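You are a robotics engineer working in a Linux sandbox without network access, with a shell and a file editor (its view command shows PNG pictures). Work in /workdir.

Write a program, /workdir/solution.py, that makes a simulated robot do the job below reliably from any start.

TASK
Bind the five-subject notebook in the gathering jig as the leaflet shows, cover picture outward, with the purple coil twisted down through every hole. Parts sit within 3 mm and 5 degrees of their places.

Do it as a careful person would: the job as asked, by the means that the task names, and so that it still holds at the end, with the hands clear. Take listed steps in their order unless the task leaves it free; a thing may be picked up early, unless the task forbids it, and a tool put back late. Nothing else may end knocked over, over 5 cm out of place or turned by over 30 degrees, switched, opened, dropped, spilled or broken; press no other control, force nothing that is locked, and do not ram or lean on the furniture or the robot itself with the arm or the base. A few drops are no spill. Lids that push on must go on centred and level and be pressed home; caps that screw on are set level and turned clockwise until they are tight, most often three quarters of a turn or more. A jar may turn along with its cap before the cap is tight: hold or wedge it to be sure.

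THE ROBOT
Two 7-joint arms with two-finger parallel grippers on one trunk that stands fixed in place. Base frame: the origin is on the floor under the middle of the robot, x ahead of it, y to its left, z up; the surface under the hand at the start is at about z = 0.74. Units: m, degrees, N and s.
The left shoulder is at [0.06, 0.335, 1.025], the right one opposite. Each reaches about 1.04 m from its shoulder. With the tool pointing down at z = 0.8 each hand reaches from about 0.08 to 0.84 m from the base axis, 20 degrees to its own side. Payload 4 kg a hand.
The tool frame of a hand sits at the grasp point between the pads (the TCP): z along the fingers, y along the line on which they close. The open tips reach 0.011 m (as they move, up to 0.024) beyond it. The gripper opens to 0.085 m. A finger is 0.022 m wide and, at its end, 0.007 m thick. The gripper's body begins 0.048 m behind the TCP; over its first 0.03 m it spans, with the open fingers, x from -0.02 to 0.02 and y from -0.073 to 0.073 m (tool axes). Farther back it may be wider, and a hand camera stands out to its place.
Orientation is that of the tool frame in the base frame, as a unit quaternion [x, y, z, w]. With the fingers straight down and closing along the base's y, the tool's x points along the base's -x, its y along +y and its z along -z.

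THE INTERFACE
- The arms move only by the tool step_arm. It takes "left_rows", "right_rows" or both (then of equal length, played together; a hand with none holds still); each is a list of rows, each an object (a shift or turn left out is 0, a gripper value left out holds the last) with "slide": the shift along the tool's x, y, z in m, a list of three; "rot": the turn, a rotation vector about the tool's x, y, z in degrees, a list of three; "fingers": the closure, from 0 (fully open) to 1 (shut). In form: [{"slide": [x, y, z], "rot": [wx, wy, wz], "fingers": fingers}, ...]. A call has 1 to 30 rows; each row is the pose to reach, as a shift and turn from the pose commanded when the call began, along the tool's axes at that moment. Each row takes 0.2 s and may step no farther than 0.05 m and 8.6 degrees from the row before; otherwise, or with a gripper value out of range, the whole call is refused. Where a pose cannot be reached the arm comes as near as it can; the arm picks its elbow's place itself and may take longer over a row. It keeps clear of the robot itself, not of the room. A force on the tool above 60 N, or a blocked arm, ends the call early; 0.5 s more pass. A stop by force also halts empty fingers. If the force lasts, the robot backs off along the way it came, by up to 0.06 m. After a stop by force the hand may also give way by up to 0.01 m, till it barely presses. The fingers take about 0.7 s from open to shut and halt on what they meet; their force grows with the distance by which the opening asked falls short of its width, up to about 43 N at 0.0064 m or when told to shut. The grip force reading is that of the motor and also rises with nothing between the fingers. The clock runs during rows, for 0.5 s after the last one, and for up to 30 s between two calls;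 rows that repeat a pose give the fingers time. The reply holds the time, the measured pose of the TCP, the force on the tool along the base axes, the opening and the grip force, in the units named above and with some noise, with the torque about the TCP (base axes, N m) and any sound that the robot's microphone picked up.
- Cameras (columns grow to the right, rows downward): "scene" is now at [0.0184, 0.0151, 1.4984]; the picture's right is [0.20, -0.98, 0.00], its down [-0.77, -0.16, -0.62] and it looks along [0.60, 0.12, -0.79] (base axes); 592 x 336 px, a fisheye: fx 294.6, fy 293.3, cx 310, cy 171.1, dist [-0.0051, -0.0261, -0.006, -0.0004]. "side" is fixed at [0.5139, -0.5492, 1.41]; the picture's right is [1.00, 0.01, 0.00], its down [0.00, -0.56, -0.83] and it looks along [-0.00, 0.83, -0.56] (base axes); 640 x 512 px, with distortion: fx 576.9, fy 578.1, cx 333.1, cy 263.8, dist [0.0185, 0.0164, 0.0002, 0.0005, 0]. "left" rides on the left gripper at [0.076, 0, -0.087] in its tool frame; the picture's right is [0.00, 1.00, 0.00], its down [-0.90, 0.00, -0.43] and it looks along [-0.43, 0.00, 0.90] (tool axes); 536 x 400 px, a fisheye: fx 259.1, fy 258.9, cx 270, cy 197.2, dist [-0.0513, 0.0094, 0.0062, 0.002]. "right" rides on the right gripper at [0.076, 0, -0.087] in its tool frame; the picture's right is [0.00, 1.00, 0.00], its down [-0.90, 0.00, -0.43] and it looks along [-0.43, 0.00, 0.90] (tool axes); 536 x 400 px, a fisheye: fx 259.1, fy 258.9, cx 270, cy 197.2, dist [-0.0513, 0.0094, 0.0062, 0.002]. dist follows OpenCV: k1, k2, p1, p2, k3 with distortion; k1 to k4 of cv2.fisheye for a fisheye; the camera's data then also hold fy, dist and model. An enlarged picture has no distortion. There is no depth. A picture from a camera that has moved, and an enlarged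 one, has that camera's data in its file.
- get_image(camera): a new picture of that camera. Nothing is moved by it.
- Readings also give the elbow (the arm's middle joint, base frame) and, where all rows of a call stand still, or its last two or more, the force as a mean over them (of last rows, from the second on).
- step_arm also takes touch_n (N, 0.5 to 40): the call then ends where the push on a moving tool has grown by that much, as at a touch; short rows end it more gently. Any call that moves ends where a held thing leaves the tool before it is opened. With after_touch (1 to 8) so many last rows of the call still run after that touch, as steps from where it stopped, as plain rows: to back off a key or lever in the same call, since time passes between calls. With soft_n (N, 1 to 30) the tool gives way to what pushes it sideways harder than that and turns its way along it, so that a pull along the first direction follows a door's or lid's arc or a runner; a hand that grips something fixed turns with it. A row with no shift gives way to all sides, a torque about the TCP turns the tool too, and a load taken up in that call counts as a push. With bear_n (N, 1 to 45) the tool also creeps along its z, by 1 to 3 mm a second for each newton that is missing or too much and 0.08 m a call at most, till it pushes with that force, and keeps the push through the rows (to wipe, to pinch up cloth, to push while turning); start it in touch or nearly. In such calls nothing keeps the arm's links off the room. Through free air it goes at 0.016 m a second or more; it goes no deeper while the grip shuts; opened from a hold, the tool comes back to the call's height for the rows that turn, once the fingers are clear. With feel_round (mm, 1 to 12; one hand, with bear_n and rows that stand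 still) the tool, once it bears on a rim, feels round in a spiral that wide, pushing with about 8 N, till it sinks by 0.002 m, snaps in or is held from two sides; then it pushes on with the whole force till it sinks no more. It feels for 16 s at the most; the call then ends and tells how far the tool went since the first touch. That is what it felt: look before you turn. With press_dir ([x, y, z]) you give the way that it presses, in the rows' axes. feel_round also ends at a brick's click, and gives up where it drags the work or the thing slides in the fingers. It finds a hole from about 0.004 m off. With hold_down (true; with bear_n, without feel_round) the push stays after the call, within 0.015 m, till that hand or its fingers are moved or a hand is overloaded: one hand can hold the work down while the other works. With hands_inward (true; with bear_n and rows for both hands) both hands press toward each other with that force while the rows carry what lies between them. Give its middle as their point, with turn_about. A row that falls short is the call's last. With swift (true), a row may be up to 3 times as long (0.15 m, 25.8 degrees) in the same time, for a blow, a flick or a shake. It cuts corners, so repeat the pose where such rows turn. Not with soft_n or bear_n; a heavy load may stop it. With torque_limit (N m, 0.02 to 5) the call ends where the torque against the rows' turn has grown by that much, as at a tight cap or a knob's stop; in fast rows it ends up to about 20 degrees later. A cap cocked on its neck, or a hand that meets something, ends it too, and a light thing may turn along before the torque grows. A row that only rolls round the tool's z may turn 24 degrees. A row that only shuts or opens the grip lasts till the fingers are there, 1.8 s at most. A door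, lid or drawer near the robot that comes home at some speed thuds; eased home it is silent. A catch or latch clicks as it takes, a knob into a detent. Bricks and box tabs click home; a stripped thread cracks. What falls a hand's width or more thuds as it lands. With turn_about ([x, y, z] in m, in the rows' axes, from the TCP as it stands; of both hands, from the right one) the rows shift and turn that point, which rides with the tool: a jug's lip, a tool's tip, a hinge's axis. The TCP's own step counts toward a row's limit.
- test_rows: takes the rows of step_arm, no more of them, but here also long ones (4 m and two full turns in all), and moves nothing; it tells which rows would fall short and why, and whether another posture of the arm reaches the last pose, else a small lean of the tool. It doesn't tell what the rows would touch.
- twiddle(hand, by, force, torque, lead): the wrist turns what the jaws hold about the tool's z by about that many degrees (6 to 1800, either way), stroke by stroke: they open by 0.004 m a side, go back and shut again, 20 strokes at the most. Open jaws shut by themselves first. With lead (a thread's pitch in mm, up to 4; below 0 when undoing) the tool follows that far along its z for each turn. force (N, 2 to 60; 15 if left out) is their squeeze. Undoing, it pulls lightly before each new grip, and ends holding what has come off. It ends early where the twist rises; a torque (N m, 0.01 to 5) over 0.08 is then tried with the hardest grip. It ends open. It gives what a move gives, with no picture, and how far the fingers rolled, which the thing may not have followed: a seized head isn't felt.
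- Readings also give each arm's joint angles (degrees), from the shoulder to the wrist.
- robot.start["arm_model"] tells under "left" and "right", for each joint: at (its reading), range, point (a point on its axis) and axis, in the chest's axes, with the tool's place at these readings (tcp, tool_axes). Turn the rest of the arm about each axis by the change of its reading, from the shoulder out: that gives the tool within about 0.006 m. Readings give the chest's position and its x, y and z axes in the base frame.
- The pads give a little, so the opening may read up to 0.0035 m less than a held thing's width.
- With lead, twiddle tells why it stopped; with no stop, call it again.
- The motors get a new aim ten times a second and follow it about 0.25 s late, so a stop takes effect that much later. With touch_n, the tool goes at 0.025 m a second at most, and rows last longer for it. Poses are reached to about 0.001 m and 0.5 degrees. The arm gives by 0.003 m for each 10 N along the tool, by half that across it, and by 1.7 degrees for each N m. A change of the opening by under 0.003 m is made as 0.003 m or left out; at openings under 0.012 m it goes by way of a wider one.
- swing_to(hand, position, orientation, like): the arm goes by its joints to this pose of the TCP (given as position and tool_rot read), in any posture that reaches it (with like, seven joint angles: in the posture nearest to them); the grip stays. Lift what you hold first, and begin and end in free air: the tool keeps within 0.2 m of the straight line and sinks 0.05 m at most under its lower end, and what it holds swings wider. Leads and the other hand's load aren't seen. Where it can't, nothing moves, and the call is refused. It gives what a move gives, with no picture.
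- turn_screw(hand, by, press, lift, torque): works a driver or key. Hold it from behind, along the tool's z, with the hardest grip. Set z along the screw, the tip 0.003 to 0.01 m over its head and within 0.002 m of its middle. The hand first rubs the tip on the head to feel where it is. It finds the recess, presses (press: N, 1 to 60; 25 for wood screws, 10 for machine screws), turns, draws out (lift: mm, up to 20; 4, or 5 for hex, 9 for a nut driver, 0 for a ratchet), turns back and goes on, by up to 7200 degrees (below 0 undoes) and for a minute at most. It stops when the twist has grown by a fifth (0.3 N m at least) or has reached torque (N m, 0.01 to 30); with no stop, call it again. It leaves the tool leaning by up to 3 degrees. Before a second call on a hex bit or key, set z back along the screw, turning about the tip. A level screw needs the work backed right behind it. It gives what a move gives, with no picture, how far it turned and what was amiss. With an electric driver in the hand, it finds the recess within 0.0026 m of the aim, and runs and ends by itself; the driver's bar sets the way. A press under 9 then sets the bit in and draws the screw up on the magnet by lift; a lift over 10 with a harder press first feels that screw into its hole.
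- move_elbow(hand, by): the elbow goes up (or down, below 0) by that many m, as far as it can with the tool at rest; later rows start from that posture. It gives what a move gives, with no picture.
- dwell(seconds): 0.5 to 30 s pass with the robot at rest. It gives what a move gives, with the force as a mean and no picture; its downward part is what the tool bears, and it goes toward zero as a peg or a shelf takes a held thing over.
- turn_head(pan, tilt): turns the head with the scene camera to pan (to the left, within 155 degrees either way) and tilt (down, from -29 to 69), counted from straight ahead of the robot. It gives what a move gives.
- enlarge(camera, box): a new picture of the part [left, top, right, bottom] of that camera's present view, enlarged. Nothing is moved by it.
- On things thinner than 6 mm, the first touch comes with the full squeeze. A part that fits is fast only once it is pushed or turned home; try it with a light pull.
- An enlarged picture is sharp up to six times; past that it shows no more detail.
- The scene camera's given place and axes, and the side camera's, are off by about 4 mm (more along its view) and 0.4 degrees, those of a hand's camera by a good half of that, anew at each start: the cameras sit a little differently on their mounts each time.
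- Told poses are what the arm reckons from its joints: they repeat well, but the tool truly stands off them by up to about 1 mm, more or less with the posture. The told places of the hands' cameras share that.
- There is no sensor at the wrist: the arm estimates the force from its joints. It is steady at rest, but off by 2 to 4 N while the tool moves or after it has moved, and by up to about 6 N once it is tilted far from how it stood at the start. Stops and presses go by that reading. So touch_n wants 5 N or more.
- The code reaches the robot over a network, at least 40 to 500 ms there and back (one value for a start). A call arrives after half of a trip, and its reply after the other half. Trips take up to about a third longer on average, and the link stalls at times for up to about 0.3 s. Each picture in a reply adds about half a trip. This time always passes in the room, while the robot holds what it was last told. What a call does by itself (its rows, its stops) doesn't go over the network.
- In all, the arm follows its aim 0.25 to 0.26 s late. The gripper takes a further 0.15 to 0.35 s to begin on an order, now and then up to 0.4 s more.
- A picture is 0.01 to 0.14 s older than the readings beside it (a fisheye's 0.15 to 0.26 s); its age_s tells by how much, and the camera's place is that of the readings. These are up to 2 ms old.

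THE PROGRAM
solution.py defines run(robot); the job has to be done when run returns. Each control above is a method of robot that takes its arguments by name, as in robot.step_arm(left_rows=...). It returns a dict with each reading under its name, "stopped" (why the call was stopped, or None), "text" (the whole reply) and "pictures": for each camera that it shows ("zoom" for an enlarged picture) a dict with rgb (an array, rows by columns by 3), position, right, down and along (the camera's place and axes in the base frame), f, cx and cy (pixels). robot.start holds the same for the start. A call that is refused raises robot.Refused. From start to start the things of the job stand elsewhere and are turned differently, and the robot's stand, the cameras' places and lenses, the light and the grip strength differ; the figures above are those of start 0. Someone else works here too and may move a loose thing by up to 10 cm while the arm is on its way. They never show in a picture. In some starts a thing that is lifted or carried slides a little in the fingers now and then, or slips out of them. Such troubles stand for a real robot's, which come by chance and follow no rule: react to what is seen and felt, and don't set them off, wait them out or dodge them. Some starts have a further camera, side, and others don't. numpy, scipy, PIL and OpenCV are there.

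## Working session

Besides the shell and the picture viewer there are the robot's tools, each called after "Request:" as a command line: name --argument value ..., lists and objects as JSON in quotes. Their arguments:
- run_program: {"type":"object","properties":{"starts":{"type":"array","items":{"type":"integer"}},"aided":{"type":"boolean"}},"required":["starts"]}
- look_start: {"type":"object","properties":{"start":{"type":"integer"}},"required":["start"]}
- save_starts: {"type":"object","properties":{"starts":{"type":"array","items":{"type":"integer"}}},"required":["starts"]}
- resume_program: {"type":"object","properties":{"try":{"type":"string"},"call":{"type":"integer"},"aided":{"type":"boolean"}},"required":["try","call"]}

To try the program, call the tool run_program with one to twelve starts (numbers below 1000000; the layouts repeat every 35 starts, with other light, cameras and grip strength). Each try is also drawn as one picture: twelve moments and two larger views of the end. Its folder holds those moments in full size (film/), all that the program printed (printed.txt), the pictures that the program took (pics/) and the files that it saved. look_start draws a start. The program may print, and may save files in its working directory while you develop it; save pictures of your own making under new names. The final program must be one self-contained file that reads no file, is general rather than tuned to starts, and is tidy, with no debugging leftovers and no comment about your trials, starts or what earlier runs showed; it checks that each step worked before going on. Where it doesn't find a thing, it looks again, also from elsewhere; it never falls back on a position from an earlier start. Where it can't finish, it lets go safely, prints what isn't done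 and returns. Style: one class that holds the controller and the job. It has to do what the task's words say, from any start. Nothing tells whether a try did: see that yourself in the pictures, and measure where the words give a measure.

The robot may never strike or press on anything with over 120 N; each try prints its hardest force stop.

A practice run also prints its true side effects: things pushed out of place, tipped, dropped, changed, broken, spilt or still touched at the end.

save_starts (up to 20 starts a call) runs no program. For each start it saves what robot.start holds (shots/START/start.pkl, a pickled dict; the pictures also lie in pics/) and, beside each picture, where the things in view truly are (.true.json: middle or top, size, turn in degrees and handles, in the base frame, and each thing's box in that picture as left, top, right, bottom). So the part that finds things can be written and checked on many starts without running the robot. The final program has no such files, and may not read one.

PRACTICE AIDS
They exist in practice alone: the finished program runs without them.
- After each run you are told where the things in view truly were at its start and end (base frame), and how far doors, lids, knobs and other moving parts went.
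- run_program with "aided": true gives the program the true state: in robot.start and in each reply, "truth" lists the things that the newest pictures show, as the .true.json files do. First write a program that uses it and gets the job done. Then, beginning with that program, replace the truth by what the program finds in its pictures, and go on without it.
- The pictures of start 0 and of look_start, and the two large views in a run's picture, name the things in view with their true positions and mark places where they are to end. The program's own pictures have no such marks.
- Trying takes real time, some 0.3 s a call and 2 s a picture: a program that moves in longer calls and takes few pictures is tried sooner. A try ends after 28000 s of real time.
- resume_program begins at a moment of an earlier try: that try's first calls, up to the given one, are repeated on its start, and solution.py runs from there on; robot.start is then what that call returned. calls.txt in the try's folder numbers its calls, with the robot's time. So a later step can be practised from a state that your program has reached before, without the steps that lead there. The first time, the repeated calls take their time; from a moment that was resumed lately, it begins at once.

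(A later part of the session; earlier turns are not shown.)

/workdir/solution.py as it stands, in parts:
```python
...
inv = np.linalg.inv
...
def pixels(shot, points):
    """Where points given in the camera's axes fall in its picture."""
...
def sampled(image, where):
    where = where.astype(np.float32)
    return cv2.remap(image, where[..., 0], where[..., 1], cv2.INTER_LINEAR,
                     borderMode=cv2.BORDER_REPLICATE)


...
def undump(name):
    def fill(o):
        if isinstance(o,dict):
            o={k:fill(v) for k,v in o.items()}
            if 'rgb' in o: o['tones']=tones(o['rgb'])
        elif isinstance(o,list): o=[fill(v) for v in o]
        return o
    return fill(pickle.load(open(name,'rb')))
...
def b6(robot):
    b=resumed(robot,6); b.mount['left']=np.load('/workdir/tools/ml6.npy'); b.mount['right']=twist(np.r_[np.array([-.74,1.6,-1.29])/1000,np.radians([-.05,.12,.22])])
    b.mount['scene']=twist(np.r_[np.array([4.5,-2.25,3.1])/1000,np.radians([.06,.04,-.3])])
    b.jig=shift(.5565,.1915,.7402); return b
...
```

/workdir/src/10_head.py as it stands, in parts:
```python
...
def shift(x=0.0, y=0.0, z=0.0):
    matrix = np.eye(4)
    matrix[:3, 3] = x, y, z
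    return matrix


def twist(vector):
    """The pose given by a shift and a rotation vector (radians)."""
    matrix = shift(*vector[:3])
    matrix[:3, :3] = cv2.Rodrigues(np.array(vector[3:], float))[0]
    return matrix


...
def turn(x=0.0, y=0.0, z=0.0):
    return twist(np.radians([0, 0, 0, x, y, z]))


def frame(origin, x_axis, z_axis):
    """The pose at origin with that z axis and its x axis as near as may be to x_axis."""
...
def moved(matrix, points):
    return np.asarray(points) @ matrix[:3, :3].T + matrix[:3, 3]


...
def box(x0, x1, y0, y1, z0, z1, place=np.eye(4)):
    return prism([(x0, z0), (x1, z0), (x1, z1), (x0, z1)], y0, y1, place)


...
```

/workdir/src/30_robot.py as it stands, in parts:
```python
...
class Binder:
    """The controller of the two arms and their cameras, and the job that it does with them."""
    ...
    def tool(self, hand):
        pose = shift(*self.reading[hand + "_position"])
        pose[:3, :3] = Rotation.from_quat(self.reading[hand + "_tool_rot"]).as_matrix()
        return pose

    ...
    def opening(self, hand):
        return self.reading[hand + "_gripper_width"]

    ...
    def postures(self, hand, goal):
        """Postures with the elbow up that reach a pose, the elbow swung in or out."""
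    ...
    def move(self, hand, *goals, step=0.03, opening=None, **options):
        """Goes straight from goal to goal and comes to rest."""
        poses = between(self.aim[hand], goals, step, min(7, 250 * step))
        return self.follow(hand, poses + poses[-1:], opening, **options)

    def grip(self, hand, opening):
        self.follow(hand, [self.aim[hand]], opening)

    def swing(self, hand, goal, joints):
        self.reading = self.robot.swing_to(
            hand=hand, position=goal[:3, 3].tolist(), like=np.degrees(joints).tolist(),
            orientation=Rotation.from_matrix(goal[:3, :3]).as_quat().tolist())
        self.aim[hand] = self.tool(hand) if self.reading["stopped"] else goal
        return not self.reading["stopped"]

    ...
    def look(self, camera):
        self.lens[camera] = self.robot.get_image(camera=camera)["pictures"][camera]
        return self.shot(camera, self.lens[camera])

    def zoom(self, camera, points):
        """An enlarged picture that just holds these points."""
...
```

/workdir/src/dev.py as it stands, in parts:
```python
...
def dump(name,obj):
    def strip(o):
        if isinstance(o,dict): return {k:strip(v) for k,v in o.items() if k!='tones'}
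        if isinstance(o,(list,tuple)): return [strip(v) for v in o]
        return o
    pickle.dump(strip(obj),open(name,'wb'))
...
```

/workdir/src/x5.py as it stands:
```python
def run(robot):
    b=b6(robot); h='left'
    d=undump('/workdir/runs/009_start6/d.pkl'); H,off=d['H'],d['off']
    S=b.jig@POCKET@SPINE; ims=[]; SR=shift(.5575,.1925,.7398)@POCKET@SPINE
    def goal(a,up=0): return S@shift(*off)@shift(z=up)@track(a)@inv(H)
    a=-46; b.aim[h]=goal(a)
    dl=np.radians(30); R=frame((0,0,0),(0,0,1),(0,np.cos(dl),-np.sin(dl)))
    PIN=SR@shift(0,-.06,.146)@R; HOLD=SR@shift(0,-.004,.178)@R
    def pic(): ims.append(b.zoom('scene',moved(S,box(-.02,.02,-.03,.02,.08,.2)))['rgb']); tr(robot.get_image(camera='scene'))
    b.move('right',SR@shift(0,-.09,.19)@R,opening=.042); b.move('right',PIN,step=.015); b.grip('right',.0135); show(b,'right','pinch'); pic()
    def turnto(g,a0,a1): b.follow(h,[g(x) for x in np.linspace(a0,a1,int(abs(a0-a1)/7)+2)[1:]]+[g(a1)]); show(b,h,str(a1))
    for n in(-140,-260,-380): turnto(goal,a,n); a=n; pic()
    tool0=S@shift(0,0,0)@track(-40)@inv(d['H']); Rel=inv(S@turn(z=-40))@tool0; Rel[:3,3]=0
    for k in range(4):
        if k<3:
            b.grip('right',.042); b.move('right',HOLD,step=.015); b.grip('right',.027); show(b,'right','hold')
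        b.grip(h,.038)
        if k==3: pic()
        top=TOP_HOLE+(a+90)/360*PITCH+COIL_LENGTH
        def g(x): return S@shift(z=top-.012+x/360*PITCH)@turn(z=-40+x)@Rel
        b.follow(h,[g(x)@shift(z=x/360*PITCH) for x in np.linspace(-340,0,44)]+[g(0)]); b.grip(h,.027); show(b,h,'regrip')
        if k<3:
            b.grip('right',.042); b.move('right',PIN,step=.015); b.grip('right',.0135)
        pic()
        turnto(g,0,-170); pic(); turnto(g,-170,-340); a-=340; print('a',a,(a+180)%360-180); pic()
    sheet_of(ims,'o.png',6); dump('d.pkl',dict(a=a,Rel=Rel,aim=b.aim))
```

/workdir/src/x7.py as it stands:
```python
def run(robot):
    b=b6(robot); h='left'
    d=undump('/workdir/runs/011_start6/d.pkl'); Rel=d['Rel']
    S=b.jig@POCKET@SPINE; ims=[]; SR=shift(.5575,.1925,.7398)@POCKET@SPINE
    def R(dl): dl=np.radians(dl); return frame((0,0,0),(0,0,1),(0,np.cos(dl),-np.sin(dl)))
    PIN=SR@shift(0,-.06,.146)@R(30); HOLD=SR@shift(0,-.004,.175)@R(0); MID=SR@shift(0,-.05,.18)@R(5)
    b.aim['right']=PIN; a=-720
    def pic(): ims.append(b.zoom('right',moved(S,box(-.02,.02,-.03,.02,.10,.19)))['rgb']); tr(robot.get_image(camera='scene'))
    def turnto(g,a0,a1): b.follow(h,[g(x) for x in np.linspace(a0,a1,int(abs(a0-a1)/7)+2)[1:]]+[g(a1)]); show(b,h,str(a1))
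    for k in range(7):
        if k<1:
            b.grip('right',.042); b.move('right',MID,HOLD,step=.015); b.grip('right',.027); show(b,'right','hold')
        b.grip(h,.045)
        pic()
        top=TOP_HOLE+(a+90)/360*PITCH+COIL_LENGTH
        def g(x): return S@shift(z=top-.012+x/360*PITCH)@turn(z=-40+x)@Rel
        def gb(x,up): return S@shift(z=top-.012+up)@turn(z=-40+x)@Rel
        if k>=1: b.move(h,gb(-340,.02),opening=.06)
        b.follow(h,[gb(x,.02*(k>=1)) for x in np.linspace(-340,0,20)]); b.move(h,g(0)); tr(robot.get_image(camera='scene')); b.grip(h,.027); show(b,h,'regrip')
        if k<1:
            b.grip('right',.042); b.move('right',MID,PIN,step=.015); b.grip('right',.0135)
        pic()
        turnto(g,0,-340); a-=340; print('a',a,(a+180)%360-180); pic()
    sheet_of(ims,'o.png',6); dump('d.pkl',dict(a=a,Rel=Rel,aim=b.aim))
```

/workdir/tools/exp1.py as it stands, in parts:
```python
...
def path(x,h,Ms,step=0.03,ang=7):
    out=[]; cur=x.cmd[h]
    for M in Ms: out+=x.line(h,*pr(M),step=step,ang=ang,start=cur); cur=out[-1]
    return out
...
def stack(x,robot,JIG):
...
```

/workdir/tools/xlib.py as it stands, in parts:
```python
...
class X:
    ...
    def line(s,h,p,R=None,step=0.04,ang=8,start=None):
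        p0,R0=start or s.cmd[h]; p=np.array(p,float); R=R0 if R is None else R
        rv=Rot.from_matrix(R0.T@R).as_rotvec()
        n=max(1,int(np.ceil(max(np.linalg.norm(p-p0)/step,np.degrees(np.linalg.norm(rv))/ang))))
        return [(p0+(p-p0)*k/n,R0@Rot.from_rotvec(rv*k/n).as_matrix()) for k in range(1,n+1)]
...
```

Request:
resume_program --try "runs/011_start6" --call 201 --aided true

```text
start 6: the program ran to its end; ended at 670 s after 110 calls; force stops 0; side effects: nb back is still touched; nb front is still touched; nb coil is still touched; picture: runs/013_start6/film.png
truly, at the start (base frame, m): back board middle [0.565, -0.041, 0.829], turned -82.0 degrees; punched section middle [0.619, 0.389, 0.829], turned -81.0 degrees; punched section middle [0.688, -0.024, 0.829], turned -82.0 degrees; punched section middle [0.497, 0.369, 0.829], turned -81.0 degrees; punched section middle [0.504, -0.05, 0.829], turned -82.0 degrees; punched section middle [0.627, -0.032, 0.829], turned -82.0 degrees; front cover middle [0.559, 0.379, 0.829], turned -81.0 degrees; short binding coil middle [0.422, 0.357, 0.837], turned -81.0 degrees; collating rack middle [0.518, 0.372, 0.78], turned -81.0 degrees; sample board middle [0.463, -0.178, 0.755], turned -90.0 degrees; collating rack middle [0.586, -0.038, 0.77], turned -82.0 degrees; sample board middle [0.463, -0.26, 0.755], turned -90.0 degrees; sample board middle [0.619, -0.178, 0.755], turned -91.0 degrees; drying rack middle [0.541, -0.26, 0.747], turned -90.0 degrees; sample board middle [0.619, -0.26, 0.755], turned -89.0 degrees; sample board middle [0.463, -0.342, 0.755], turned -91.0 degrees
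truly, at the end (base frame, m): back board middle [0.57, 0.202, 0.848], turned -89.0 degrees; punched section middle [0.568, 0.202, 0.848], turned -89.0 degrees; punched section middle [0.565, 0.203, 0.847], turned -90.0 degrees; punched section middle [0.563, 0.203, 0.847], turned -90.0 degrees; punched section middle [0.561, 0.202, 0.848], turned -90.0 degrees; punched section middle [0.559, 0.201, 0.85], turned -89.0 degrees; front cover middle [0.557, 0.201, 0.851], turned -89.0 degrees; short binding coil middle [0.606, 0.279, 0.961], turned 130.0 degrees; collating rack middle [0.518, 0.372, 0.78], turned -81.0 degrees; collating rack middle [0.586, -0.038, 0.77], turned -82.0 degrees; leaflet middle [0.854, 0.163, 0.873], turned -97.0 degrees; sample board middle [0.619, -0.178, 0.755], turned -91.0 degrees; sample board middle [0.463, -0.178, 0.755], turned -90.0 degrees
w 0.0261 j7 -64.5 stopped in row 11 (left hand): the held thing left the tool; the commanded pose is now the measured one
a -2080 80
   T (20 10 4|-1 81) (18 9 4|-1 81) (16 8 4|-1 81) (13 8 4|-1 81) (11 8 4|-1 81) (9 8 5|0 81) (7 9 6|0 81) (36 45 138|247 80)
   T (20 10 4|-1 81) (18 9 4|-1 81) (15 8 4|0 81) (13 8 4|-1 80) (11 8 4|0 80) (9 8 5|0 80) (7 9 6|0 80) (39 46 138|247 82)
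   T (20 10 4|-1 80) (18 8 4|-1 80) (15 7 3|0 80) (13 8 4|0 80) (11 8 4|0 80) (8 7 5|0 80) (6 9 5|0 80) (47 58 135|241 95)
regrip l 603.1 [0.5933, 0.2472, 1.0131] F [2.4, 2.8, 0.6] T [0.16, -0.27, 0.23] w 0.0287 j7 -128.7 
   T (19 9 4|0 80) (17 7 4|1 80) (15 6 4|1 80) (12 7 4|1 80) (10 7 4|1 80) (8 7 5|1 80) (6 9 5|1 80) (47 53 135|247 91)
-340 l 607.5 [0.5919, 0.2463, 1.0109] F [-0.6, 1.3, 1.2] T [-0.16, -0.22, 0.18] w 0.0293 j7 -52.1 stopped in row 13 (left hand): the held thing left the tool; the commanded pose is now the measured one
a -2420 100
   T (20 10 4|-1 80) (18 9 4|-1 80) (16 7 4|-1 80) (13 7 4|-1 80) (11 7 5|-1 80) (9 8 5|-1 80) (7 9 6|-1 80) (31 47 140|231 85)
   T (20 10 4|-1 80) (18 8 4|-1 80) (16 7 4|-1 80) (13 7 4|-1 80) (11 7 5|-1 80) (9 7 5|-1 80) (7 8 6|-1 80) (32 47 138|232 85)
   T (19 5 2|0 80) (17 4 2|0 80) (15 2 2|0 80) (12 2 3|0 80) (10 2 3|0 80) (8 3 3|0 80) (6 4 4|0 80) (49 57 129|208 105)
regrip l 622.4 [0.5902, 0.2456, 1.0042] F [1.1, -0.6, 0.9] T [0.07, -0.17, 0.1] w 0.0281 j7 -127.1 
   T (19 6 2|0 80) (17 5 2|0 80) (15 4 2|0 80) (13 4 3|0 80) (10 4 3|0 80) (8 5 4|0 80) (6 6 4|0 80) (47 50 132|207 102)
-340 l 636.4 [0.5875, 0.2436, 0.9969] F [-4.4, -2.0, 3.8] T [0.06, -0.45, 0.26] w 0.0264 j7 175.3 
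a -2760 120
   T (20 10 6|1 79) (18 10 5|1 79) (16 11 4|1 79) (13 11 4|1 79) (11 11 5|1 79) (9 10 6|1 79) (7 11 6|1 79) (51 93 119|217 118)
   T (20 11 6|0 80) (18 10 5|0 80) (16 12 4|0 80) (13 11 4|0 80) (11 10 6|0 80) (9 10 7|0 80) (7 10 7|0 80) (50 96 118|224 118)
   T (19 12 6|2 80) (17 12 5|2 80) (15 13 4|2 80) (12 13 5|2 80) (10 12 6|2 80) (8 12 7|2 80) (6 12 8|2 80) (35 100 119|209 110)
regrip l 654.5 [0.5888, 0.2455, 0.9955] F [2.4, 0.2, 0.0] T [-0.16, 0.17, 0.36] w 0.0273 j7 -126.6 
   T (19 13 5|2 80) (17 12 5|2 80) (15 14 4|2 80) (13 13 4|1 80) (10 12 5|2 80) (8 12 6|2 80) (6 12 7|2 80) (35 98 120|209 109)
-340 l 668.5 [0.587, 0.2453, 0.9861] F [-1.5, -1.4, 0.1] T [0.01, -0.13, 0.21] w 0.0273 j7 175.3 
a -3100 140
   T (20 13 5|1 80) (18 13 5|1 80) (15 14 4|0 80) (13 14 4|0 80) (11 13 5|0 80) (9 12 7|1 80) (7 12 8|1 80) (56 90 118|220 117)
```

```bash
cd /workdir; head -26 runs/013_start6/printed.txt; tail -111 runs/013_start6/calls.txt | head -60| tr '\n' ';'; python3 -c "
import cv2; im=cv2.imread('runs/013_start6/o.png'); cv2.imwrite('v/a.png',cv2.resize(im[:1000],None,fx=.66,fy=.66))"
```

```text
hold r 478.2 [0.581, 0.2401, 0.9455] F [-2.2, -5.9, 0.5] T [-0.13, 0.01, -0.23] w 0.0293 j7 -41.0 
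   T (19 18 2|0 81) (17 19 1|0 81) (14 21 1|0 81) (12 20 2|0 81) (9 20 2|0 81) (7 20 3|0 81) (5 20 3|0 81) (35 70 134|10 82)
   T (20 19 1|1 80) (18 20 1|0 80) (14 21 1|0 81) (12 21 2|0 81) (9 21 3|0 81) (7 20 3|0 81) (5 21 4|0 81) (35 70 134|10 82)
regrip l 494.3 [0.5981, 0.2469, 1.0484] F [4.3, 2.8, -0.7] T [0.16, 0.18, 0.03] w 0.0319 j7 -133.1 
   T (19 14 0|1 80) (17 10 1|1 80) (14 11 1|1 80) (12 10 1|1 80) (10 9 2|1 80) (8 9 2|1 80) (6 10 3|1 80) (32 62 135|14 80)
-340 l 508.1 [0.5978, 0.2457, 1.0446] F [0.9, 0.7, 3.6] T [-0.2, -0.3, 0.05] w 0.0261 j7 15.4 stopped in row 23 (left hand): the held thing left the tool; the commanded pose is now the measured one
a -1060 20
   T (19 12 0|0 80) (17 10 1|0 80) (15 11 1|0 80) (13 11 1|0 80) (10 13 2|0 80) (8 15 2|0 80) (6 17 3|0 80) (47 60 129|269 83)
   T (19 12 0|0 80) (17 10 1|0 80) (15 11 1|0 80) (13 11 1|0 80) (10 13 2|0 80) (8 15 2|0 80) (6 17 3|0 80) (48 63 129|-89 85)
   T (19 12 0|0 80) (18 10 1|0 80) (15 11 1|0 80) (13 11 1|0 80) (11 13 2|0 80) (8 14 2|0 80) (6 16 3|0 80) (49 65 129|-84 85)
regrip l 525.8 [0.5965, 0.246, 1.0406] F [-0.6, 0.9, 1.2] T [-0.14, -0.47, 0.17] w 0.0267 j7 -131.4 
   T (19 12 0|0 81) (17 11 1|0 81) (15 11 1|0 81) (13 11 1|0 81) (11 13 2|0 81) (8 14 2|0 81) (6 16 3|0 80) (46 57 131|-87 79)
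-340 l 539.9 [0.5948, 0.2462, 1.0317] F [1.6, 0.1, 1.7] T [-0.13, 0.12, 0.24] w 0.0267 j7 175.3 
a -1400 40
   T (20 10 4|0 80) (18 8 4|0 80) (16 7 4|0 80) (13 6 3|0 80) (11 6 3|0 80) (8 6 3|0 80) (6 7 3|0 80) (19 75 133|-72 99)
   T (20 10 4|0 80) (18 8 4|0 80) (16 7 4|0 80) (13 6 3|0 80) (11 6 3|0 80) (8 6 3|0 80) (6 7 3|0 80) (19 75 133|-72 99)
   T (20 12 4|-1 79) (18 9 3|-1 79) (16 7 3|0 79) (13 6 3|0 79) (11 6 3|0 79) (8 6 3|0 79) (6 7 4|0 79) (30 35 136|-61 69)
regrip l 558.2 [0.5937, 0.246, 1.0445] F [-2.6, 1.9, 21.9] T [-0.71, 0.01, -0.08] w 0.0307 j7 -133.7 
   T (20 12 2|-1 79) (18 9 2|0 79) (15 8 2|0 79) (13 7 2|0 79) (11 7 2|0 79) (8 7 2|0 79) (6 8 3|0 79) (33 43 134|-63 71)
-340 l 564.9 [0.5947, 0.2464, 1.0141] F [2.4, 1.1, 1.5] T [-0.29, 0.08, 0.29] w 0.0267 j7 13.0 
a -1740 60
   T (20 13 2|-1 80) (18 10 2|-1 80) (15 8 1|0 80) (13 8 2|0 80) (11 7 2|0 80) (8 7 3|0 80) (6 7 3|0 80) (23 66 134|-69 89)
   T (20 13 2|-1 80) (18 10 2|-1 80) (15 9 1|0 80) (13 8 2|0 80) (11 7 2|0 80) (8 7 3|0 80) (6 8 3|0 80) (23 69 134|-69 91)
   T (19 12 5|-1 80) (17 11 5|-1 80) (15 10 4|0 80) (12 9 5|-1 80) (10 10 5|0 80) (8 11 7|0 80) (6 12 7|0 80) (48 59 137|-81 84)
regrip l 583.6 [0.5943, 0.247, 1.0217] F [3.3, 2.2, 0.9] T [0.23, -0.39, 0.07] w 0.0296 j7 -128.7 
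   T (19 11 5|0 80) (17 10 5|0 80) (15 9 4|0 80) (12 9 5|0 80) (10 9 5|0 80) (8 10 6|0 80) (6 11 7|0 80) (46 54 138|-81 81)
201 471.2 s step_arm;202 472.9 s step_arm;203 476.2 s step_arm;204 478.2 s step_arm;205 480.6 s step_arm;206 481.0 s enlarge;207 481.6 s get_image;208 485.3 s step_arm;209 488.9 s step_arm;210 490.1 s step_arm;211 491.5 s step_arm;212 491.9 s get_image;213 494.3 s step_arm;214 496.2 s step_arm;215 499.5 s step_arm;216 501.0 s step_arm;217 501.4 s enlarge;218 502.0 s get_image;219 508.1 s step_arm;220 508.5 s enlarge;221 509.1 s get_image;222 510.8 s step_arm;223 511.2 s enlarge;224 511.9 s get_image;225 517.8 s step_arm;226 519.3 s step_arm;227 521.0 s step_arm;228 523.5 s step_arm;229 523.9 s get_image;230 525.8 s step_arm;231 526.2 s enlarge;232 526.8 s get_image;233 532.6 s step_arm;234 538.1 s step_arm;235 539.9 s step_arm;236 540.3 s enlarge;237 540.9 s get_image;238 542.8 s step_arm;239 543.2 s enlarge;240 543.8 s get_image;241 545.3 s step_arm;242 549.1 s step_arm;243 552.8 s step_arm;244 554.0 s step_arm;245 555.3 s step_arm;246 555.7 s get_image;247 558.2 s step_arm;248 558.6 s enlarge;249 559.2 s get_image;250 564.9 s step_arm;251 565.2 s enlarge;252 565.9 s get_image;253 567.6 s step_arm;254 568.0 s enlarge;255 568.6 s get_image;256 574.5 s step_arm;257 576.0 s step_arm;258 578.1 s step_arm;259 580.9 s step_arm;260 581.3 s get_image;
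```

View /workdir/v/a.png

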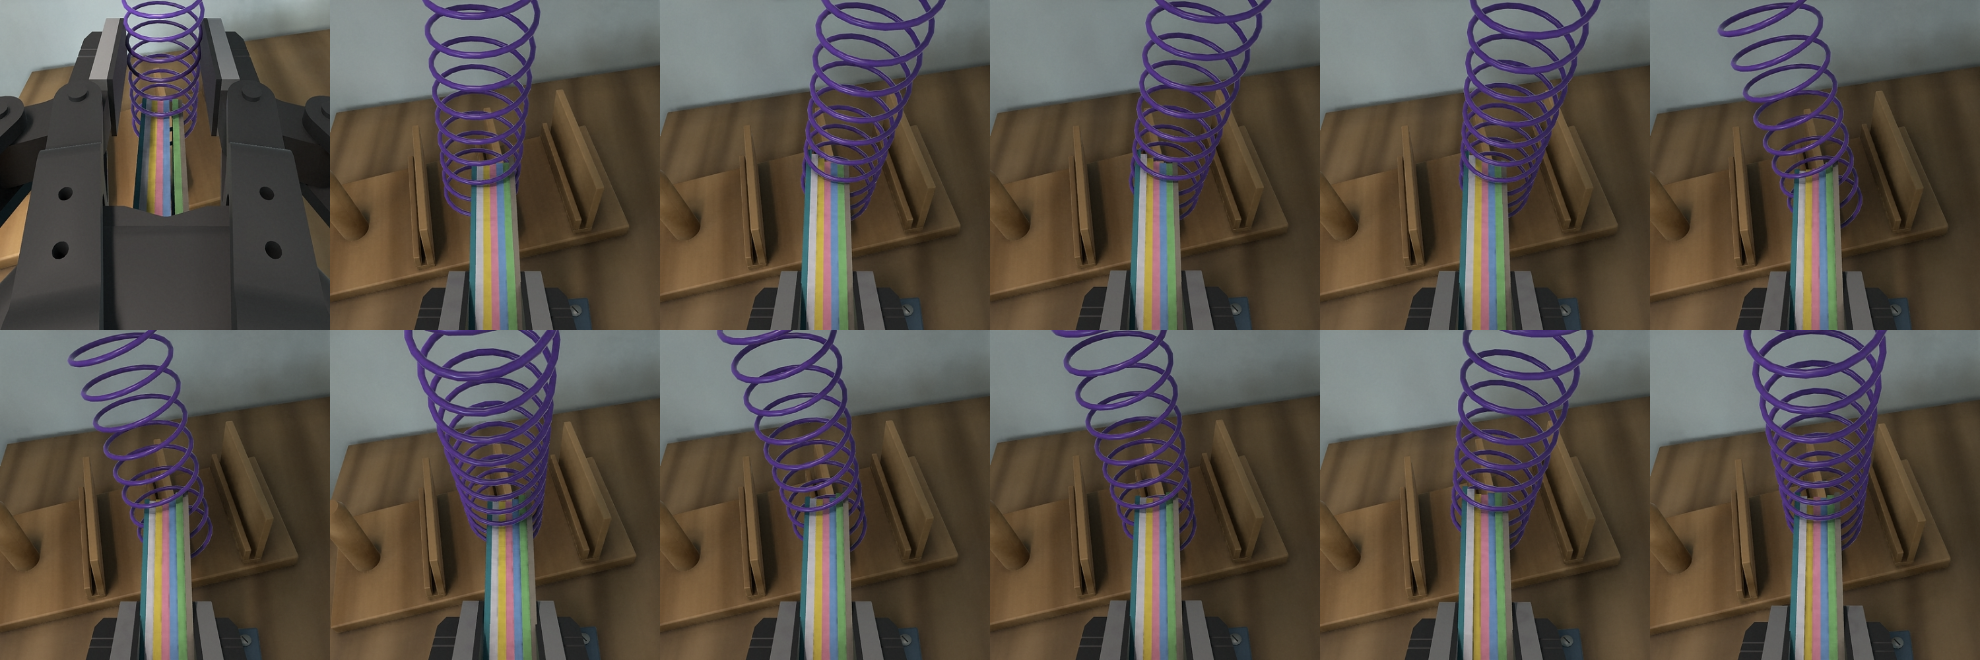

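```bash
cd /workdir; cat > src/x8.py <<'E'
def run(robot):
    b=Binder(robot); h='right'; b.mount['scene']=twist(np.r_[np.array([4.5,-2.25,3.1])/1000,np.radians([.06,.04,-.3])])
    M=frame((.33,.35,1.12),(0,-1,0),(0,0,-1)); b.swing('left',M,b.postures('left',M)[0])
    s=b.look('scene'); E=s['eye']; P=np.array([.43,.06,1.08]); v=P-E[:3,3]; v/=np.linalg.norm(v)
    out=[]
    for roll in(0,90):
        z=np.array([0,1.,0]); z-=v*(z@v)
        M=frame(P+z*.09,np.cross(v,z),z)@turn(z=roll)
        qs=b.postures(h,M); print(np.degrees(qs)); b.swing(h,M,qs[1] if len(qs)>1 else qs[0])
        for w in(0,.03,.05,.085):
            b.grip(h,w); s=b.zoom('scene',moved(b.tool(h),box(-.03,.03,-.03,.03,-.21,.03))); out.append(dict(s,tool=b.tool(h),w=b.opening(h)))
    dump('hand.pkl',out)
E
cd src; cat 10_head.py 20_vision.py 30_robot.py dev.py x8.py > ../solution.py
```

```text
(no output)
```

Request:
run_program --starts '[6]'

```text
start 6: the program ran to its end; ended at 37 s after 20 calls; force stops 0; side effects: none; picture: runs/014_start6/film.png
truly, at the start (base frame, m): back board middle [0.565, -0.041, 0.829], turned -82.0 degrees; punched section middle [0.619, 0.389, 0.829], turned -81.0 degrees; punched section middle [0.688, -0.024, 0.829], turned -82.0 degrees; punched section middle [0.497, 0.369, 0.829], turned -81.0 degrees; punched section middle [0.504, -0.05, 0.829], turned -82.0 degrees; punched section middle [0.627, -0.032, 0.829], turned -82.0 degrees; front cover middle [0.559, 0.379, 0.829], turned -81.0 degrees; short binding coil middle [0.422, 0.357, 0.837], turned -81.0 degrees; collating rack middle [0.518, 0.372, 0.78], turned -81.0 degrees; sample board middle [0.463, -0.178, 0.755], turned -90.0 degrees; collating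 rack middle [0.586, -0.038, 0.77], turned -82.0 degrees; sample board middle [0.463, -0.26, 0.755], turned -90.0 degrees; sample board middle [0.619, -0.178, 0.755], turned -91.0 degrees; drying rack middle [0.541, -0.26, 0.747], turned -90.0 degrees; sample board middle [0.619, -0.26, 0.755], turned -89.0 degrees; sample board middle [0.463, -0.342, 0.755], turned -91.0 degrees
truly, at the end (base frame, m): back board middle [0.565, -0.041, 0.829], turned -82.0 degrees; punched section middle [0.619, 0.389, 0.829], turned -81.0 degrees; punched section middle [0.688, -0.024, 0.829], turned -82.0 degrees; punched section middle [0.497, 0.369, 0.829], turned -81.0 degrees; punched section middle [0.504, -0.05, 0.829], turned -82.0 degrees; punched section middle [0.627, -0.032, 0.829], turned -82.0 degrees; front cover middle [0.559, 0.379, 0.829], turned -81.0 degrees; short binding coil middle [0.422, 0.357, 0.837], turned -81.0 degrees; collating rack middle [0.518, 0.372, 0.78], turned -81.0 degrees; collating rack middle [0.586, -0.038, 0.77], turned -82.0 degrees
[[ -18.3263   79.1764  -83.9591  110.2945  -86.5364   13.3649  120.6752]
 [   3.4974   45.386   -30.3126  111.0341 -103.4016   65.3978  112.2667]
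 [ -18.0668   88.7661  -94.0544  110.2582  -22.5224    1.1634   62.07  ]
 [  25.8855   40.5828    2.8054  111.9162 -110.6587   85.6542  105.7838]
 [ -18.0279   89.0905  -94.3968  110.2348   -0.4067    1.085    40.1377]]
[[  -4.0186   49.9668  -42.8336  110.7713 -100.489    56.1065   24.634 ]
 [  16.2176   41.4566  -11.1483  111.539  -107.592    77.5972   18.6393]
 [ -18.3027   86.2247  -91.4076  110.3031  -74.1973    3.9978   22.3046]
 [  32.7929   40.8997   12.7534  112.2044 -113.0106   91.2745   13.5226]
 [ -18.0694   88.7448  -94.0334  110.2708  -23.9849    1.1634  -26.48  ]]
```

```bash
cd /workdir; cat > tools/t10.py <<'E'
import sys; sys.path.insert(0,'/workdir'); sys.path.insert(0,'/workdir/tools')
from solution import *
d=undump('/workdir/runs/014_start6/hand.pkl'); ims=[]
for k,s in enumerate(d):
    z,a=np.meshgrid(np.arange(.04,-.24,-.0004),np.arange(.12,-.12,-.0004))
    P=np.stack([a,0*a,z] if k<4 else [0*a,a,z],-1)
    im=sampled(s['rgb'],pixels(s,moved(inv(s['eye'])@s['tool'],P)))[:,:,::-1]; im=(255*(im/255.)**.55).astype(np.uint8).copy()
    for i in range(0,700,50): cv2.line(im,(i,0),(i,600),(0,255,255) if i!=100 else (0,0,255),1); cv2.putText(im,str(40-i*2//5),(i+2,12),0,.4,(0,0,255))
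    for i in range(0,600,50): cv2.line(im,(0,i),(700,i),(0,255,255) if i!=300 else (0,0,255),1); cv2.putText(im,str(120-i*2//5),(2,i-2),0,.4,(0,0,255))
    print(k,moved(inv(s['tool']),s['eye'][:3,3]),s['w'])
    ims.append(im)
cv2.imwrite('/workdir/v/a.png',np.r_[np.concatenate([ims[1],ims[3],ims[4]],1),np.concatenate(ims[5:],1)])
E
python3 tools/t10.py
```

```text
0 [ 0.0004 -0.5924 -0.0877] 0.0
1 [ 0.0004 -0.5924 -0.0877] 0.0299
2 [ 0.0004 -0.5924 -0.0877] 0.0499
3 [ 0.0004 -0.5924 -0.0877] 0.0847
4 [-0.5923 -0.0023 -0.0903] 0.0
5 [-0.5923 -0.0023 -0.0903] 0.0299
6 [-0.5923 -0.0023 -0.0903] 0.0499
7 [-0.5923 -0.0023 -0.0903] 0.0847
```

View /workdir/v/a.png

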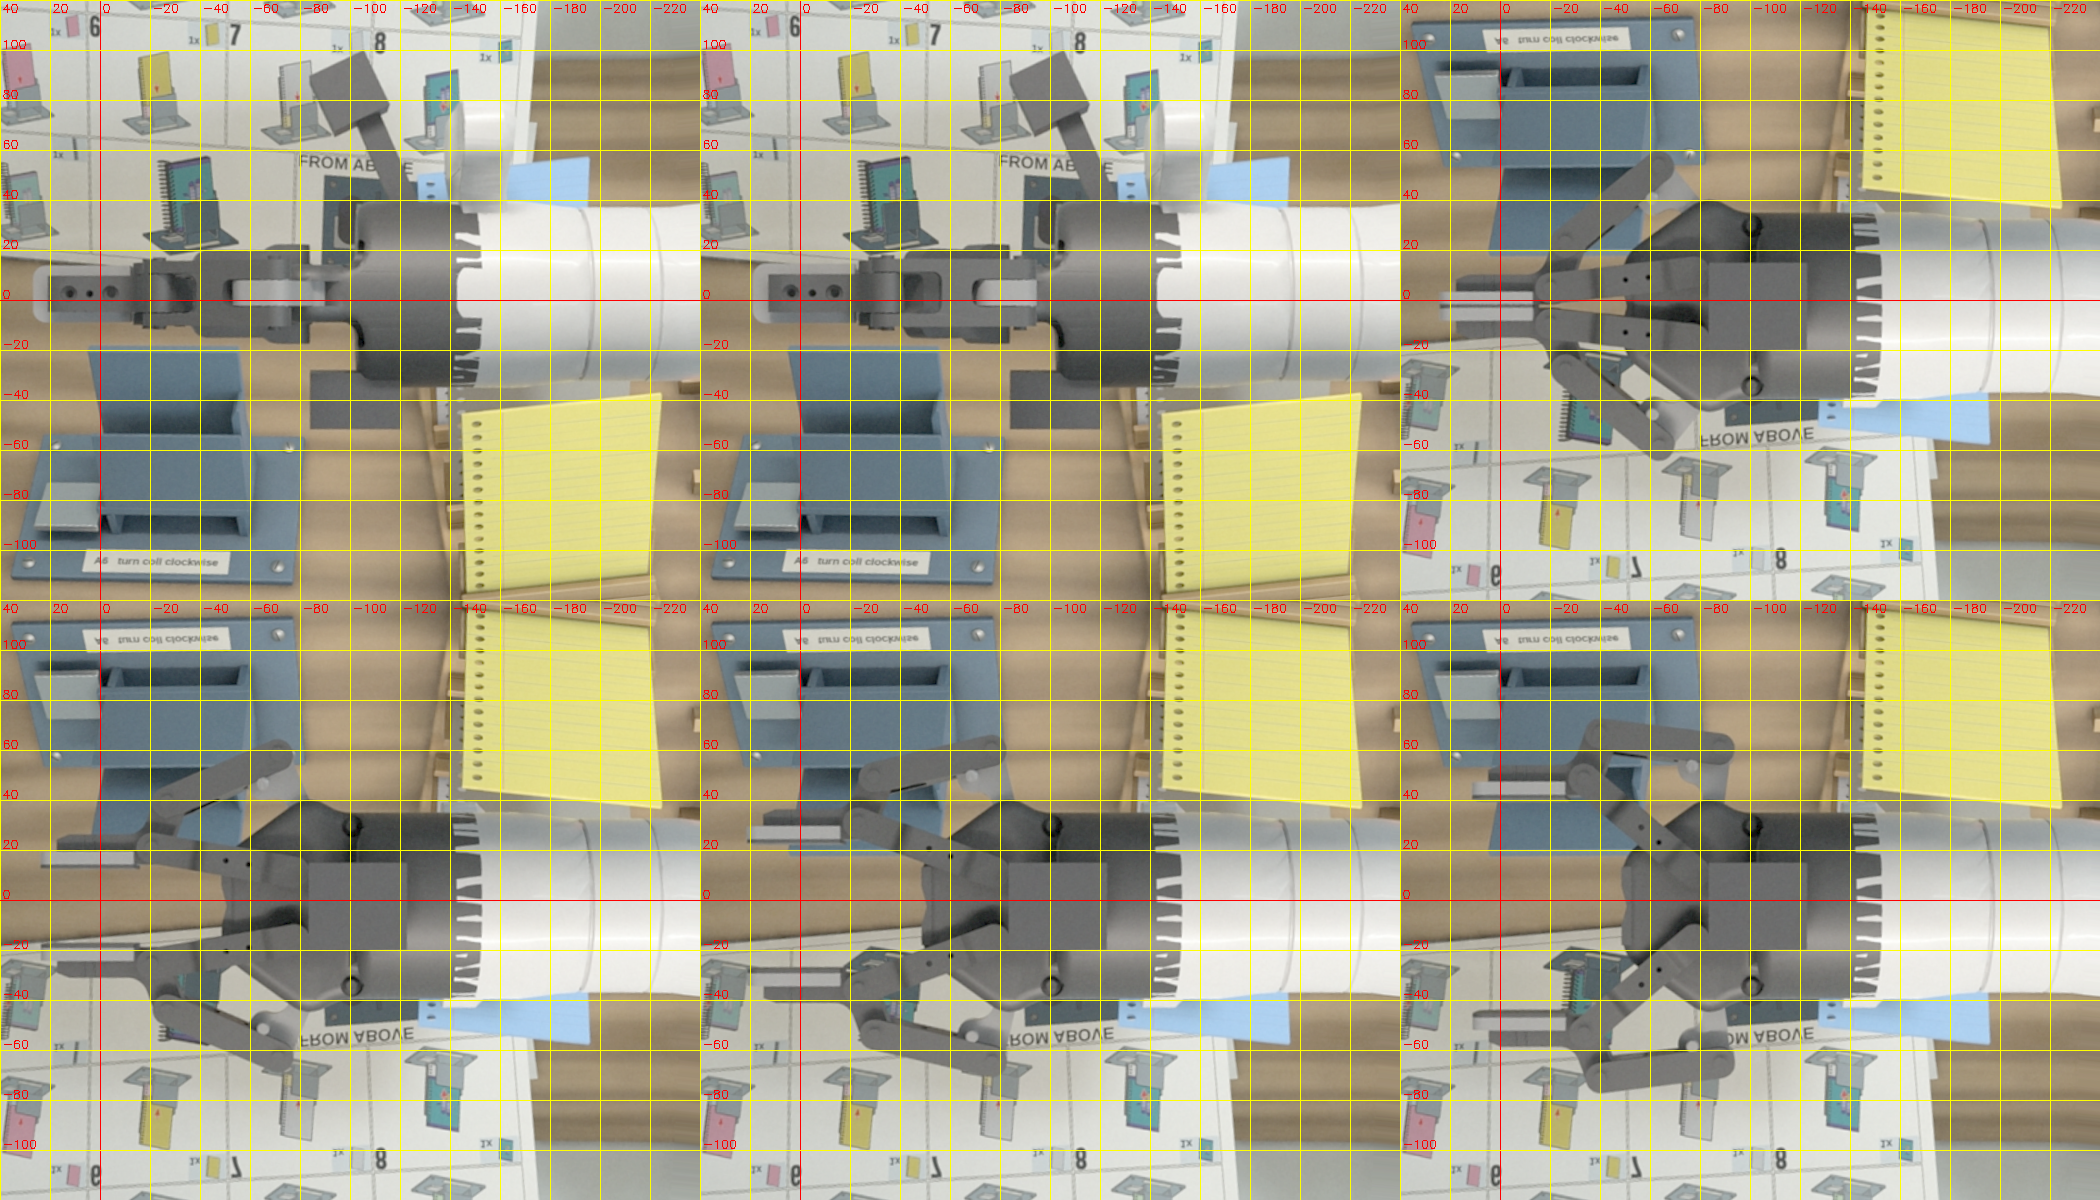

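```bash
cd /workdir; python3 - <<'E'
s=open('src/x7.py').read()
s=s.replace("HOLD=SR@shift(0,-.004,.175)@R(0); MID=SR@shift(0,-.05,.18)@R(5)","HOLD=SR@turn(z=-27)@shift(0,-.004,.178)@R(5); MID=SR@shift(0,-.05,.19)@R(25); MID2=SR@turn(z=-27)@shift(0,-.04,.185)@R(8)")
s=s.replace("b.move('right',MID,HOLD","b.move('right',MID,MID2,HOLD").replace("b.move('right',MID,PIN","b.move('right',MID2,MID,PIN").replace("range(7)","range(4)")
open('src/x7.py','w').write(s)
E
cd src; cat 10_head.py 20_vision.py 30_robot.py dev.py x7.py > ../solution.py
```

```text
(no output)
```

Request:
resume_program --try "runs/011_start6" --call 201 --aided true

```text
start 6: the program ran to its end; ended at 599 s after 68 calls; force stops 0; side effects: nb back is still touched; nb front is still touched; nb coil is still touched; picture: runs/015_start6/film.png
truly, at the start (base frame, m): back board middle [0.565, -0.041, 0.829], turned -82.0 degrees; punched section middle [0.619, 0.389, 0.829], turned -81.0 degrees; punched section middle [0.688, -0.024, 0.829], turned -82.0 degrees; punched section middle [0.497, 0.369, 0.829], turned -81.0 degrees; punched section middle [0.504, -0.05, 0.829], turned -82.0 degrees; punched section middle [0.627, -0.032, 0.829], turned -82.0 degrees; front cover middle [0.559, 0.379, 0.829], turned -81.0 degrees; short binding coil middle [0.422, 0.357, 0.837], turned -81.0 degrees; collating rack middle [0.518, 0.372, 0.78], turned -81.0 degrees; sample board middle [0.463, -0.178, 0.755], turned -90.0 degrees; collating rack middle [0.586, -0.038, 0.77], turned -82.0 degrees; sample board middle [0.463, -0.26, 0.755], turned -90.0 degrees; sample board middle [0.619, -0.178, 0.755], turned -91.0 degrees; drying rack middle [0.541, -0.26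, 0.747], turned -90.0 degrees; sample board middle [0.619, -0.26, 0.755], turned -89.0 degrees; sample board middle [0.463, -0.342, 0.755], turned -91.0 degrees
truly, at the end (base frame, m): back board middle [0.57, 0.19, 0.845], turned -92.0 degrees; punched section middle [0.568, 0.189, 0.845], turned -92.0 degrees; punched section middle [0.565, 0.19, 0.845], turned -92.0 degrees; punched section middle [0.563, 0.19, 0.845], turned -92.0 degrees; punched section middle [0.561, 0.19, 0.846], turned -92.0 degrees; punched section middle [0.559, 0.192, 0.846], turned -92.0 degrees; front cover middle [0.557, 0.194, 0.847], turned -92.0 degrees; short binding coil middle [0.588, 0.257, 0.964], turned 176.0 degrees; collating rack middle [0.518, 0.372, 0.78], turned -81.0 degrees; collating rack middle [0.586, -0.038, 0.77], turned -82.0 degrees; leaflet middle [0.854, 0.163, 0.873], turned -97.0 degrees; sample board middle [0.619, -0.178, 0.755], turned -91.0 degrees; sample board middle [0.463, -0.178, 0.755], turned -90.0 degrees
0 80) (8 0 2|0 80) (6 0 2|0 80) (36 57 135|12 81)
-340 l 514.9 [0.5962, 0.2461, 1.0396] F [2.8, 0.5, 2.5] T [0.17, -0.06, 0.27] w 0.0293 j7 175.4 
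a -1060 20
   T (19 0 0|0 81) (17 0 1|0 81) (15 0 1|0 81) (13 0 1|0 81) (11 1 2|0 81) (8 2 2|0 80) (6 3 2|0 80) (36 57 126|39 83)
   T (20 0 0|0 80) (18 0 1|0 80) (15 0 1|0 80) (13 0 1|0 80) (11 1 2|0 80) (8 2 2|0 80) (7 3 2|0 80) (49 56 122|43 77)
   T (19 4 1|0 81) (17 3 2|0 81) (15 1 1|0 81) (13 1 1|0 81) (10 1 2|0 81) (8 1 2|0 81) (6 1 2|0 81) (23 46 129|69 99)
regrip l 532.4 [0.5961, 0.2421, 1.0575] F [3.2, -3.8, 28.5] T [-1.06, 0.17, 0.04] w 0.0284 j7 -133.6 
   T (20 5 2|-1 80) (18 4 2|-1 80) (15 2 2|-1 80) (13 2 2|-1 80) (11 2 2|-1 80) (9 2 3|0 80) (7 3 3|0 80) (28 52 128|68 95)
-340 l 539.1 [0.595, 0.246, 1.0277] F [-0.4, -1.4, 6.3] T [0.27, -0.04, 0.24] w 0.0273 j7 14.0 
a -1400 40
   T (19 1 1|-2 80) (17 0 2|-2 80) (15 0 1|-1 80) (13 0 2|-1 80) (11 1 2|-1 80) (8 2 3|-1 80) (6 4 3|-1 80) (40 67 123|10 80)
   T (19 2 1|-1 80) (17 2 2|-1 80) (15 2 2|-1 80) (13 2 2|-1 80) (10 3 2|-1 80) (8 3 3|-1 80) (6 4 4|-1 80) (39 71 122|13 78)
   T (19 6 3|-1 80) (17 5 4|-1 80) (15 3 3|-1 80) (12 2 3|-1 80) (10 2 3|-1 80) (8 3 4|-1 80) (6 3 4|-1 80) (25 44 132|40 95)
regrip l 557.2 [0.5948, 0.2455, 1.0318] F [2.1, 0.2, 5.2] T [-0.1, 0.36, 0.29] w 0.0275 j7 -131.0 
   T (20 5 1|-1 80) (18 4 2|-1 80) (15 2 1|-1 80) (13 1 1|-1 80) (11 1 2|-1 80) (8 1 2|-1 80) (6 2 2|-1 80) (28 50 128|41 91)
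-340 l 571.2 [0.5963, 0.2476, 1.0254] F [7.8, 3.4, 7.9] T [-0.55, 0.0, 0.64] w 0.0273 j7 174.9 
a -1740 60
   T (17 0 1|0 83) (15 0 1|0 83) (12 0 1|0 83) (10 1 2|0 83) (8 1 2|0 83) (6 3 2|0 83) (4 4 3|0 83) (33 49 124|-42 78)
   T (19 0 1|0 81) (17 0 2|0 81) (15 0 2|0 81) (13 1 2|0 81) (10 1 3|0 81) (8 3 3|0 81) (6 3 4|0 81) (36 46 127|-37 77)
   T (19 7 3|0 81) (17 6 3|0 81) (15 5 2|0 81) (12 3 2|0 81) (10 3 2|0 81) (8 3 2|0 81) (6 3 3|0 81) (22 47 127|-13 85)
regrip l 590.3 [0.5936, 0.2455, 1.0273] F [3.0, -0.1, 13.6] T [-0.44, 0.41, 0.25] w 0.0284 j7 -133.7 
   T (20 6 2|-1 80) (18 5 2|-1 80) (15 3 1|-1 80) (13 2 2|0 80) (11 2 2|0 80) (8 2 2|0 80) (6 2 3|0 80) (27 51 126|-14 83)
-340 l 597.3 [0.5967, 0.2497, 1.0238] F [0.6, -1.4, 0.5] T [0.27, -1.11, 3.45] w 0.0273 j7 -14.0 stopped in row 23 (left hand): the arm was blocked (hand on something outside); the commanded pose is now the measured one
a -2080 80
   T (20 1 2|-2 80) (18 0 2|-2 80) (15 1 2|-2 80) (13 1 2|-2 80) (11 1 3|-2 80) (9 3 3|-2 80) (7 5 4|-2 80) (38 68 121|266 99)
```

```bash
cd /workdir; head -12 runs/015_start6/printed.txt; tail -69 runs/015_start6/calls.txt | head -40| tr '\n' ';'; python3 -c "
import cv2; im=cv2.imread('runs/015_start6/o.png'); cv2.imwrite('v/a.png',cv2.resize(im[:1000],None,fx=.66,fy=.66))"
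```

```text
hold r 478.7 [0.579, 0.2421, 0.9472] F [-1.3, -1.7, -3.3] T [-0.01, -0.16, -0.27] w 0.0287 j7 -6.0 
   T (20 1 0|0 80) (18 1 0|0 80) (16 0 1|0 80) (13 0 1|0 80) (11 0 2|0 80) (9 0 2|0 80) (6 0 2|0 80) (36 58 135|12 81)
   T (20 1 0|0 80) (18 1 0|0 80) (16 0 1|0 80) (13 0 1|0 80) (11 0 2|0 80) (9 0 2|0 80) (6 0 2|0 80) (36 58 135|12 81)
regrip l 493.4 [0.5977, 0.2459, 1.0482] F [0.7, 0.4, 0.4] T [-0.07, 0.1, 0.15] w 0.0296 j7 -135.1 
   T (19 1 0|0 80) (17 1 1|0 80) (15 0 1|0 80) (13 0 1|0 80) (11 0 2|0 80) (8 0 2|0 80) (6 0 2|0 80) (36 57 135|12 81)
-340 l 514.9 [0.5962, 0.2461, 1.0396] F [2.8, 0.5, 2.5] T [0.17, -0.06, 0.27] w 0.0293 j7 175.4 
a -1060 20
   T (19 0 0|0 81) (17 0 1|0 81) (15 0 1|0 81) (13 0 1|0 81) (11 1 2|0 81) (8 2 2|0 80) (6 3 2|0 80) (36 57 126|39 83)
   T (20 0 0|0 80) (18 0 1|0 80) (15 0 1|0 80) (13 0 1|0 80) (11 1 2|0 80) (8 2 2|0 80) (7 3 2|0 80) (49 56 122|43 77)
   T (19 4 1|0 81) (17 3 2|0 81) (15 1 1|0 81) (13 1 1|0 81) (10 1 2|0 81) (8 1 2|0 81) (6 1 2|0 81) (23 46 129|69 99)
regrip l 532.4 [0.5961, 0.2421, 1.0575] F [3.2, -3.8, 28.5] T [-1.06, 0.17, 0.04] w 0.0284 j7 -133.6 
   T (20 5 2|-1 80) (18 4 2|-1 80) (15 2 2|-1 80) (13 2 2|-1 80) (11 2 2|-1 80) (9 2 3|0 80) (7 3 3|0 80) (28 52 128|68 95)
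201 471.2 s step_arm;202 472.9 s step_arm;203 477.2 s step_arm;204 478.7 s step_arm;205 480.2 s step_arm;206 480.6 s enlarge;207 481.2 s get_image;208 485.0 s step_arm;209 488.6 s step_arm;210 489.8 s step_arm;211 491.1 s step_arm;212 491.5 s get_image;213 493.4 s step_arm;214 494.9 s step_arm;215 499.2 s step_arm;216 500.9 s step_arm;217 501.3 s enlarge;218 501.9 s get_image;219 507.6 s step_arm;220 513.1 s step_arm;221 514.9 s step_arm;222 515.4 s enlarge;223 516.0 s get_image;224 517.6 s step_arm;225 518.0 s enlarge;226 518.6 s get_image;227 520.2 s step_arm;228 524.0 s step_arm;229 527.6 s step_arm;230 528.9 s step_arm;231 530.1 s step_arm;232 530.5 s get_image;233 532.4 s step_arm;234 532.8 s enlarge;235 533.5 s get_image;236 539.1 s step_arm;237 539.5 s enlarge;238 540.1 s get_image;239 542.3 s step_arm;240 542.7 s enlarge;
```

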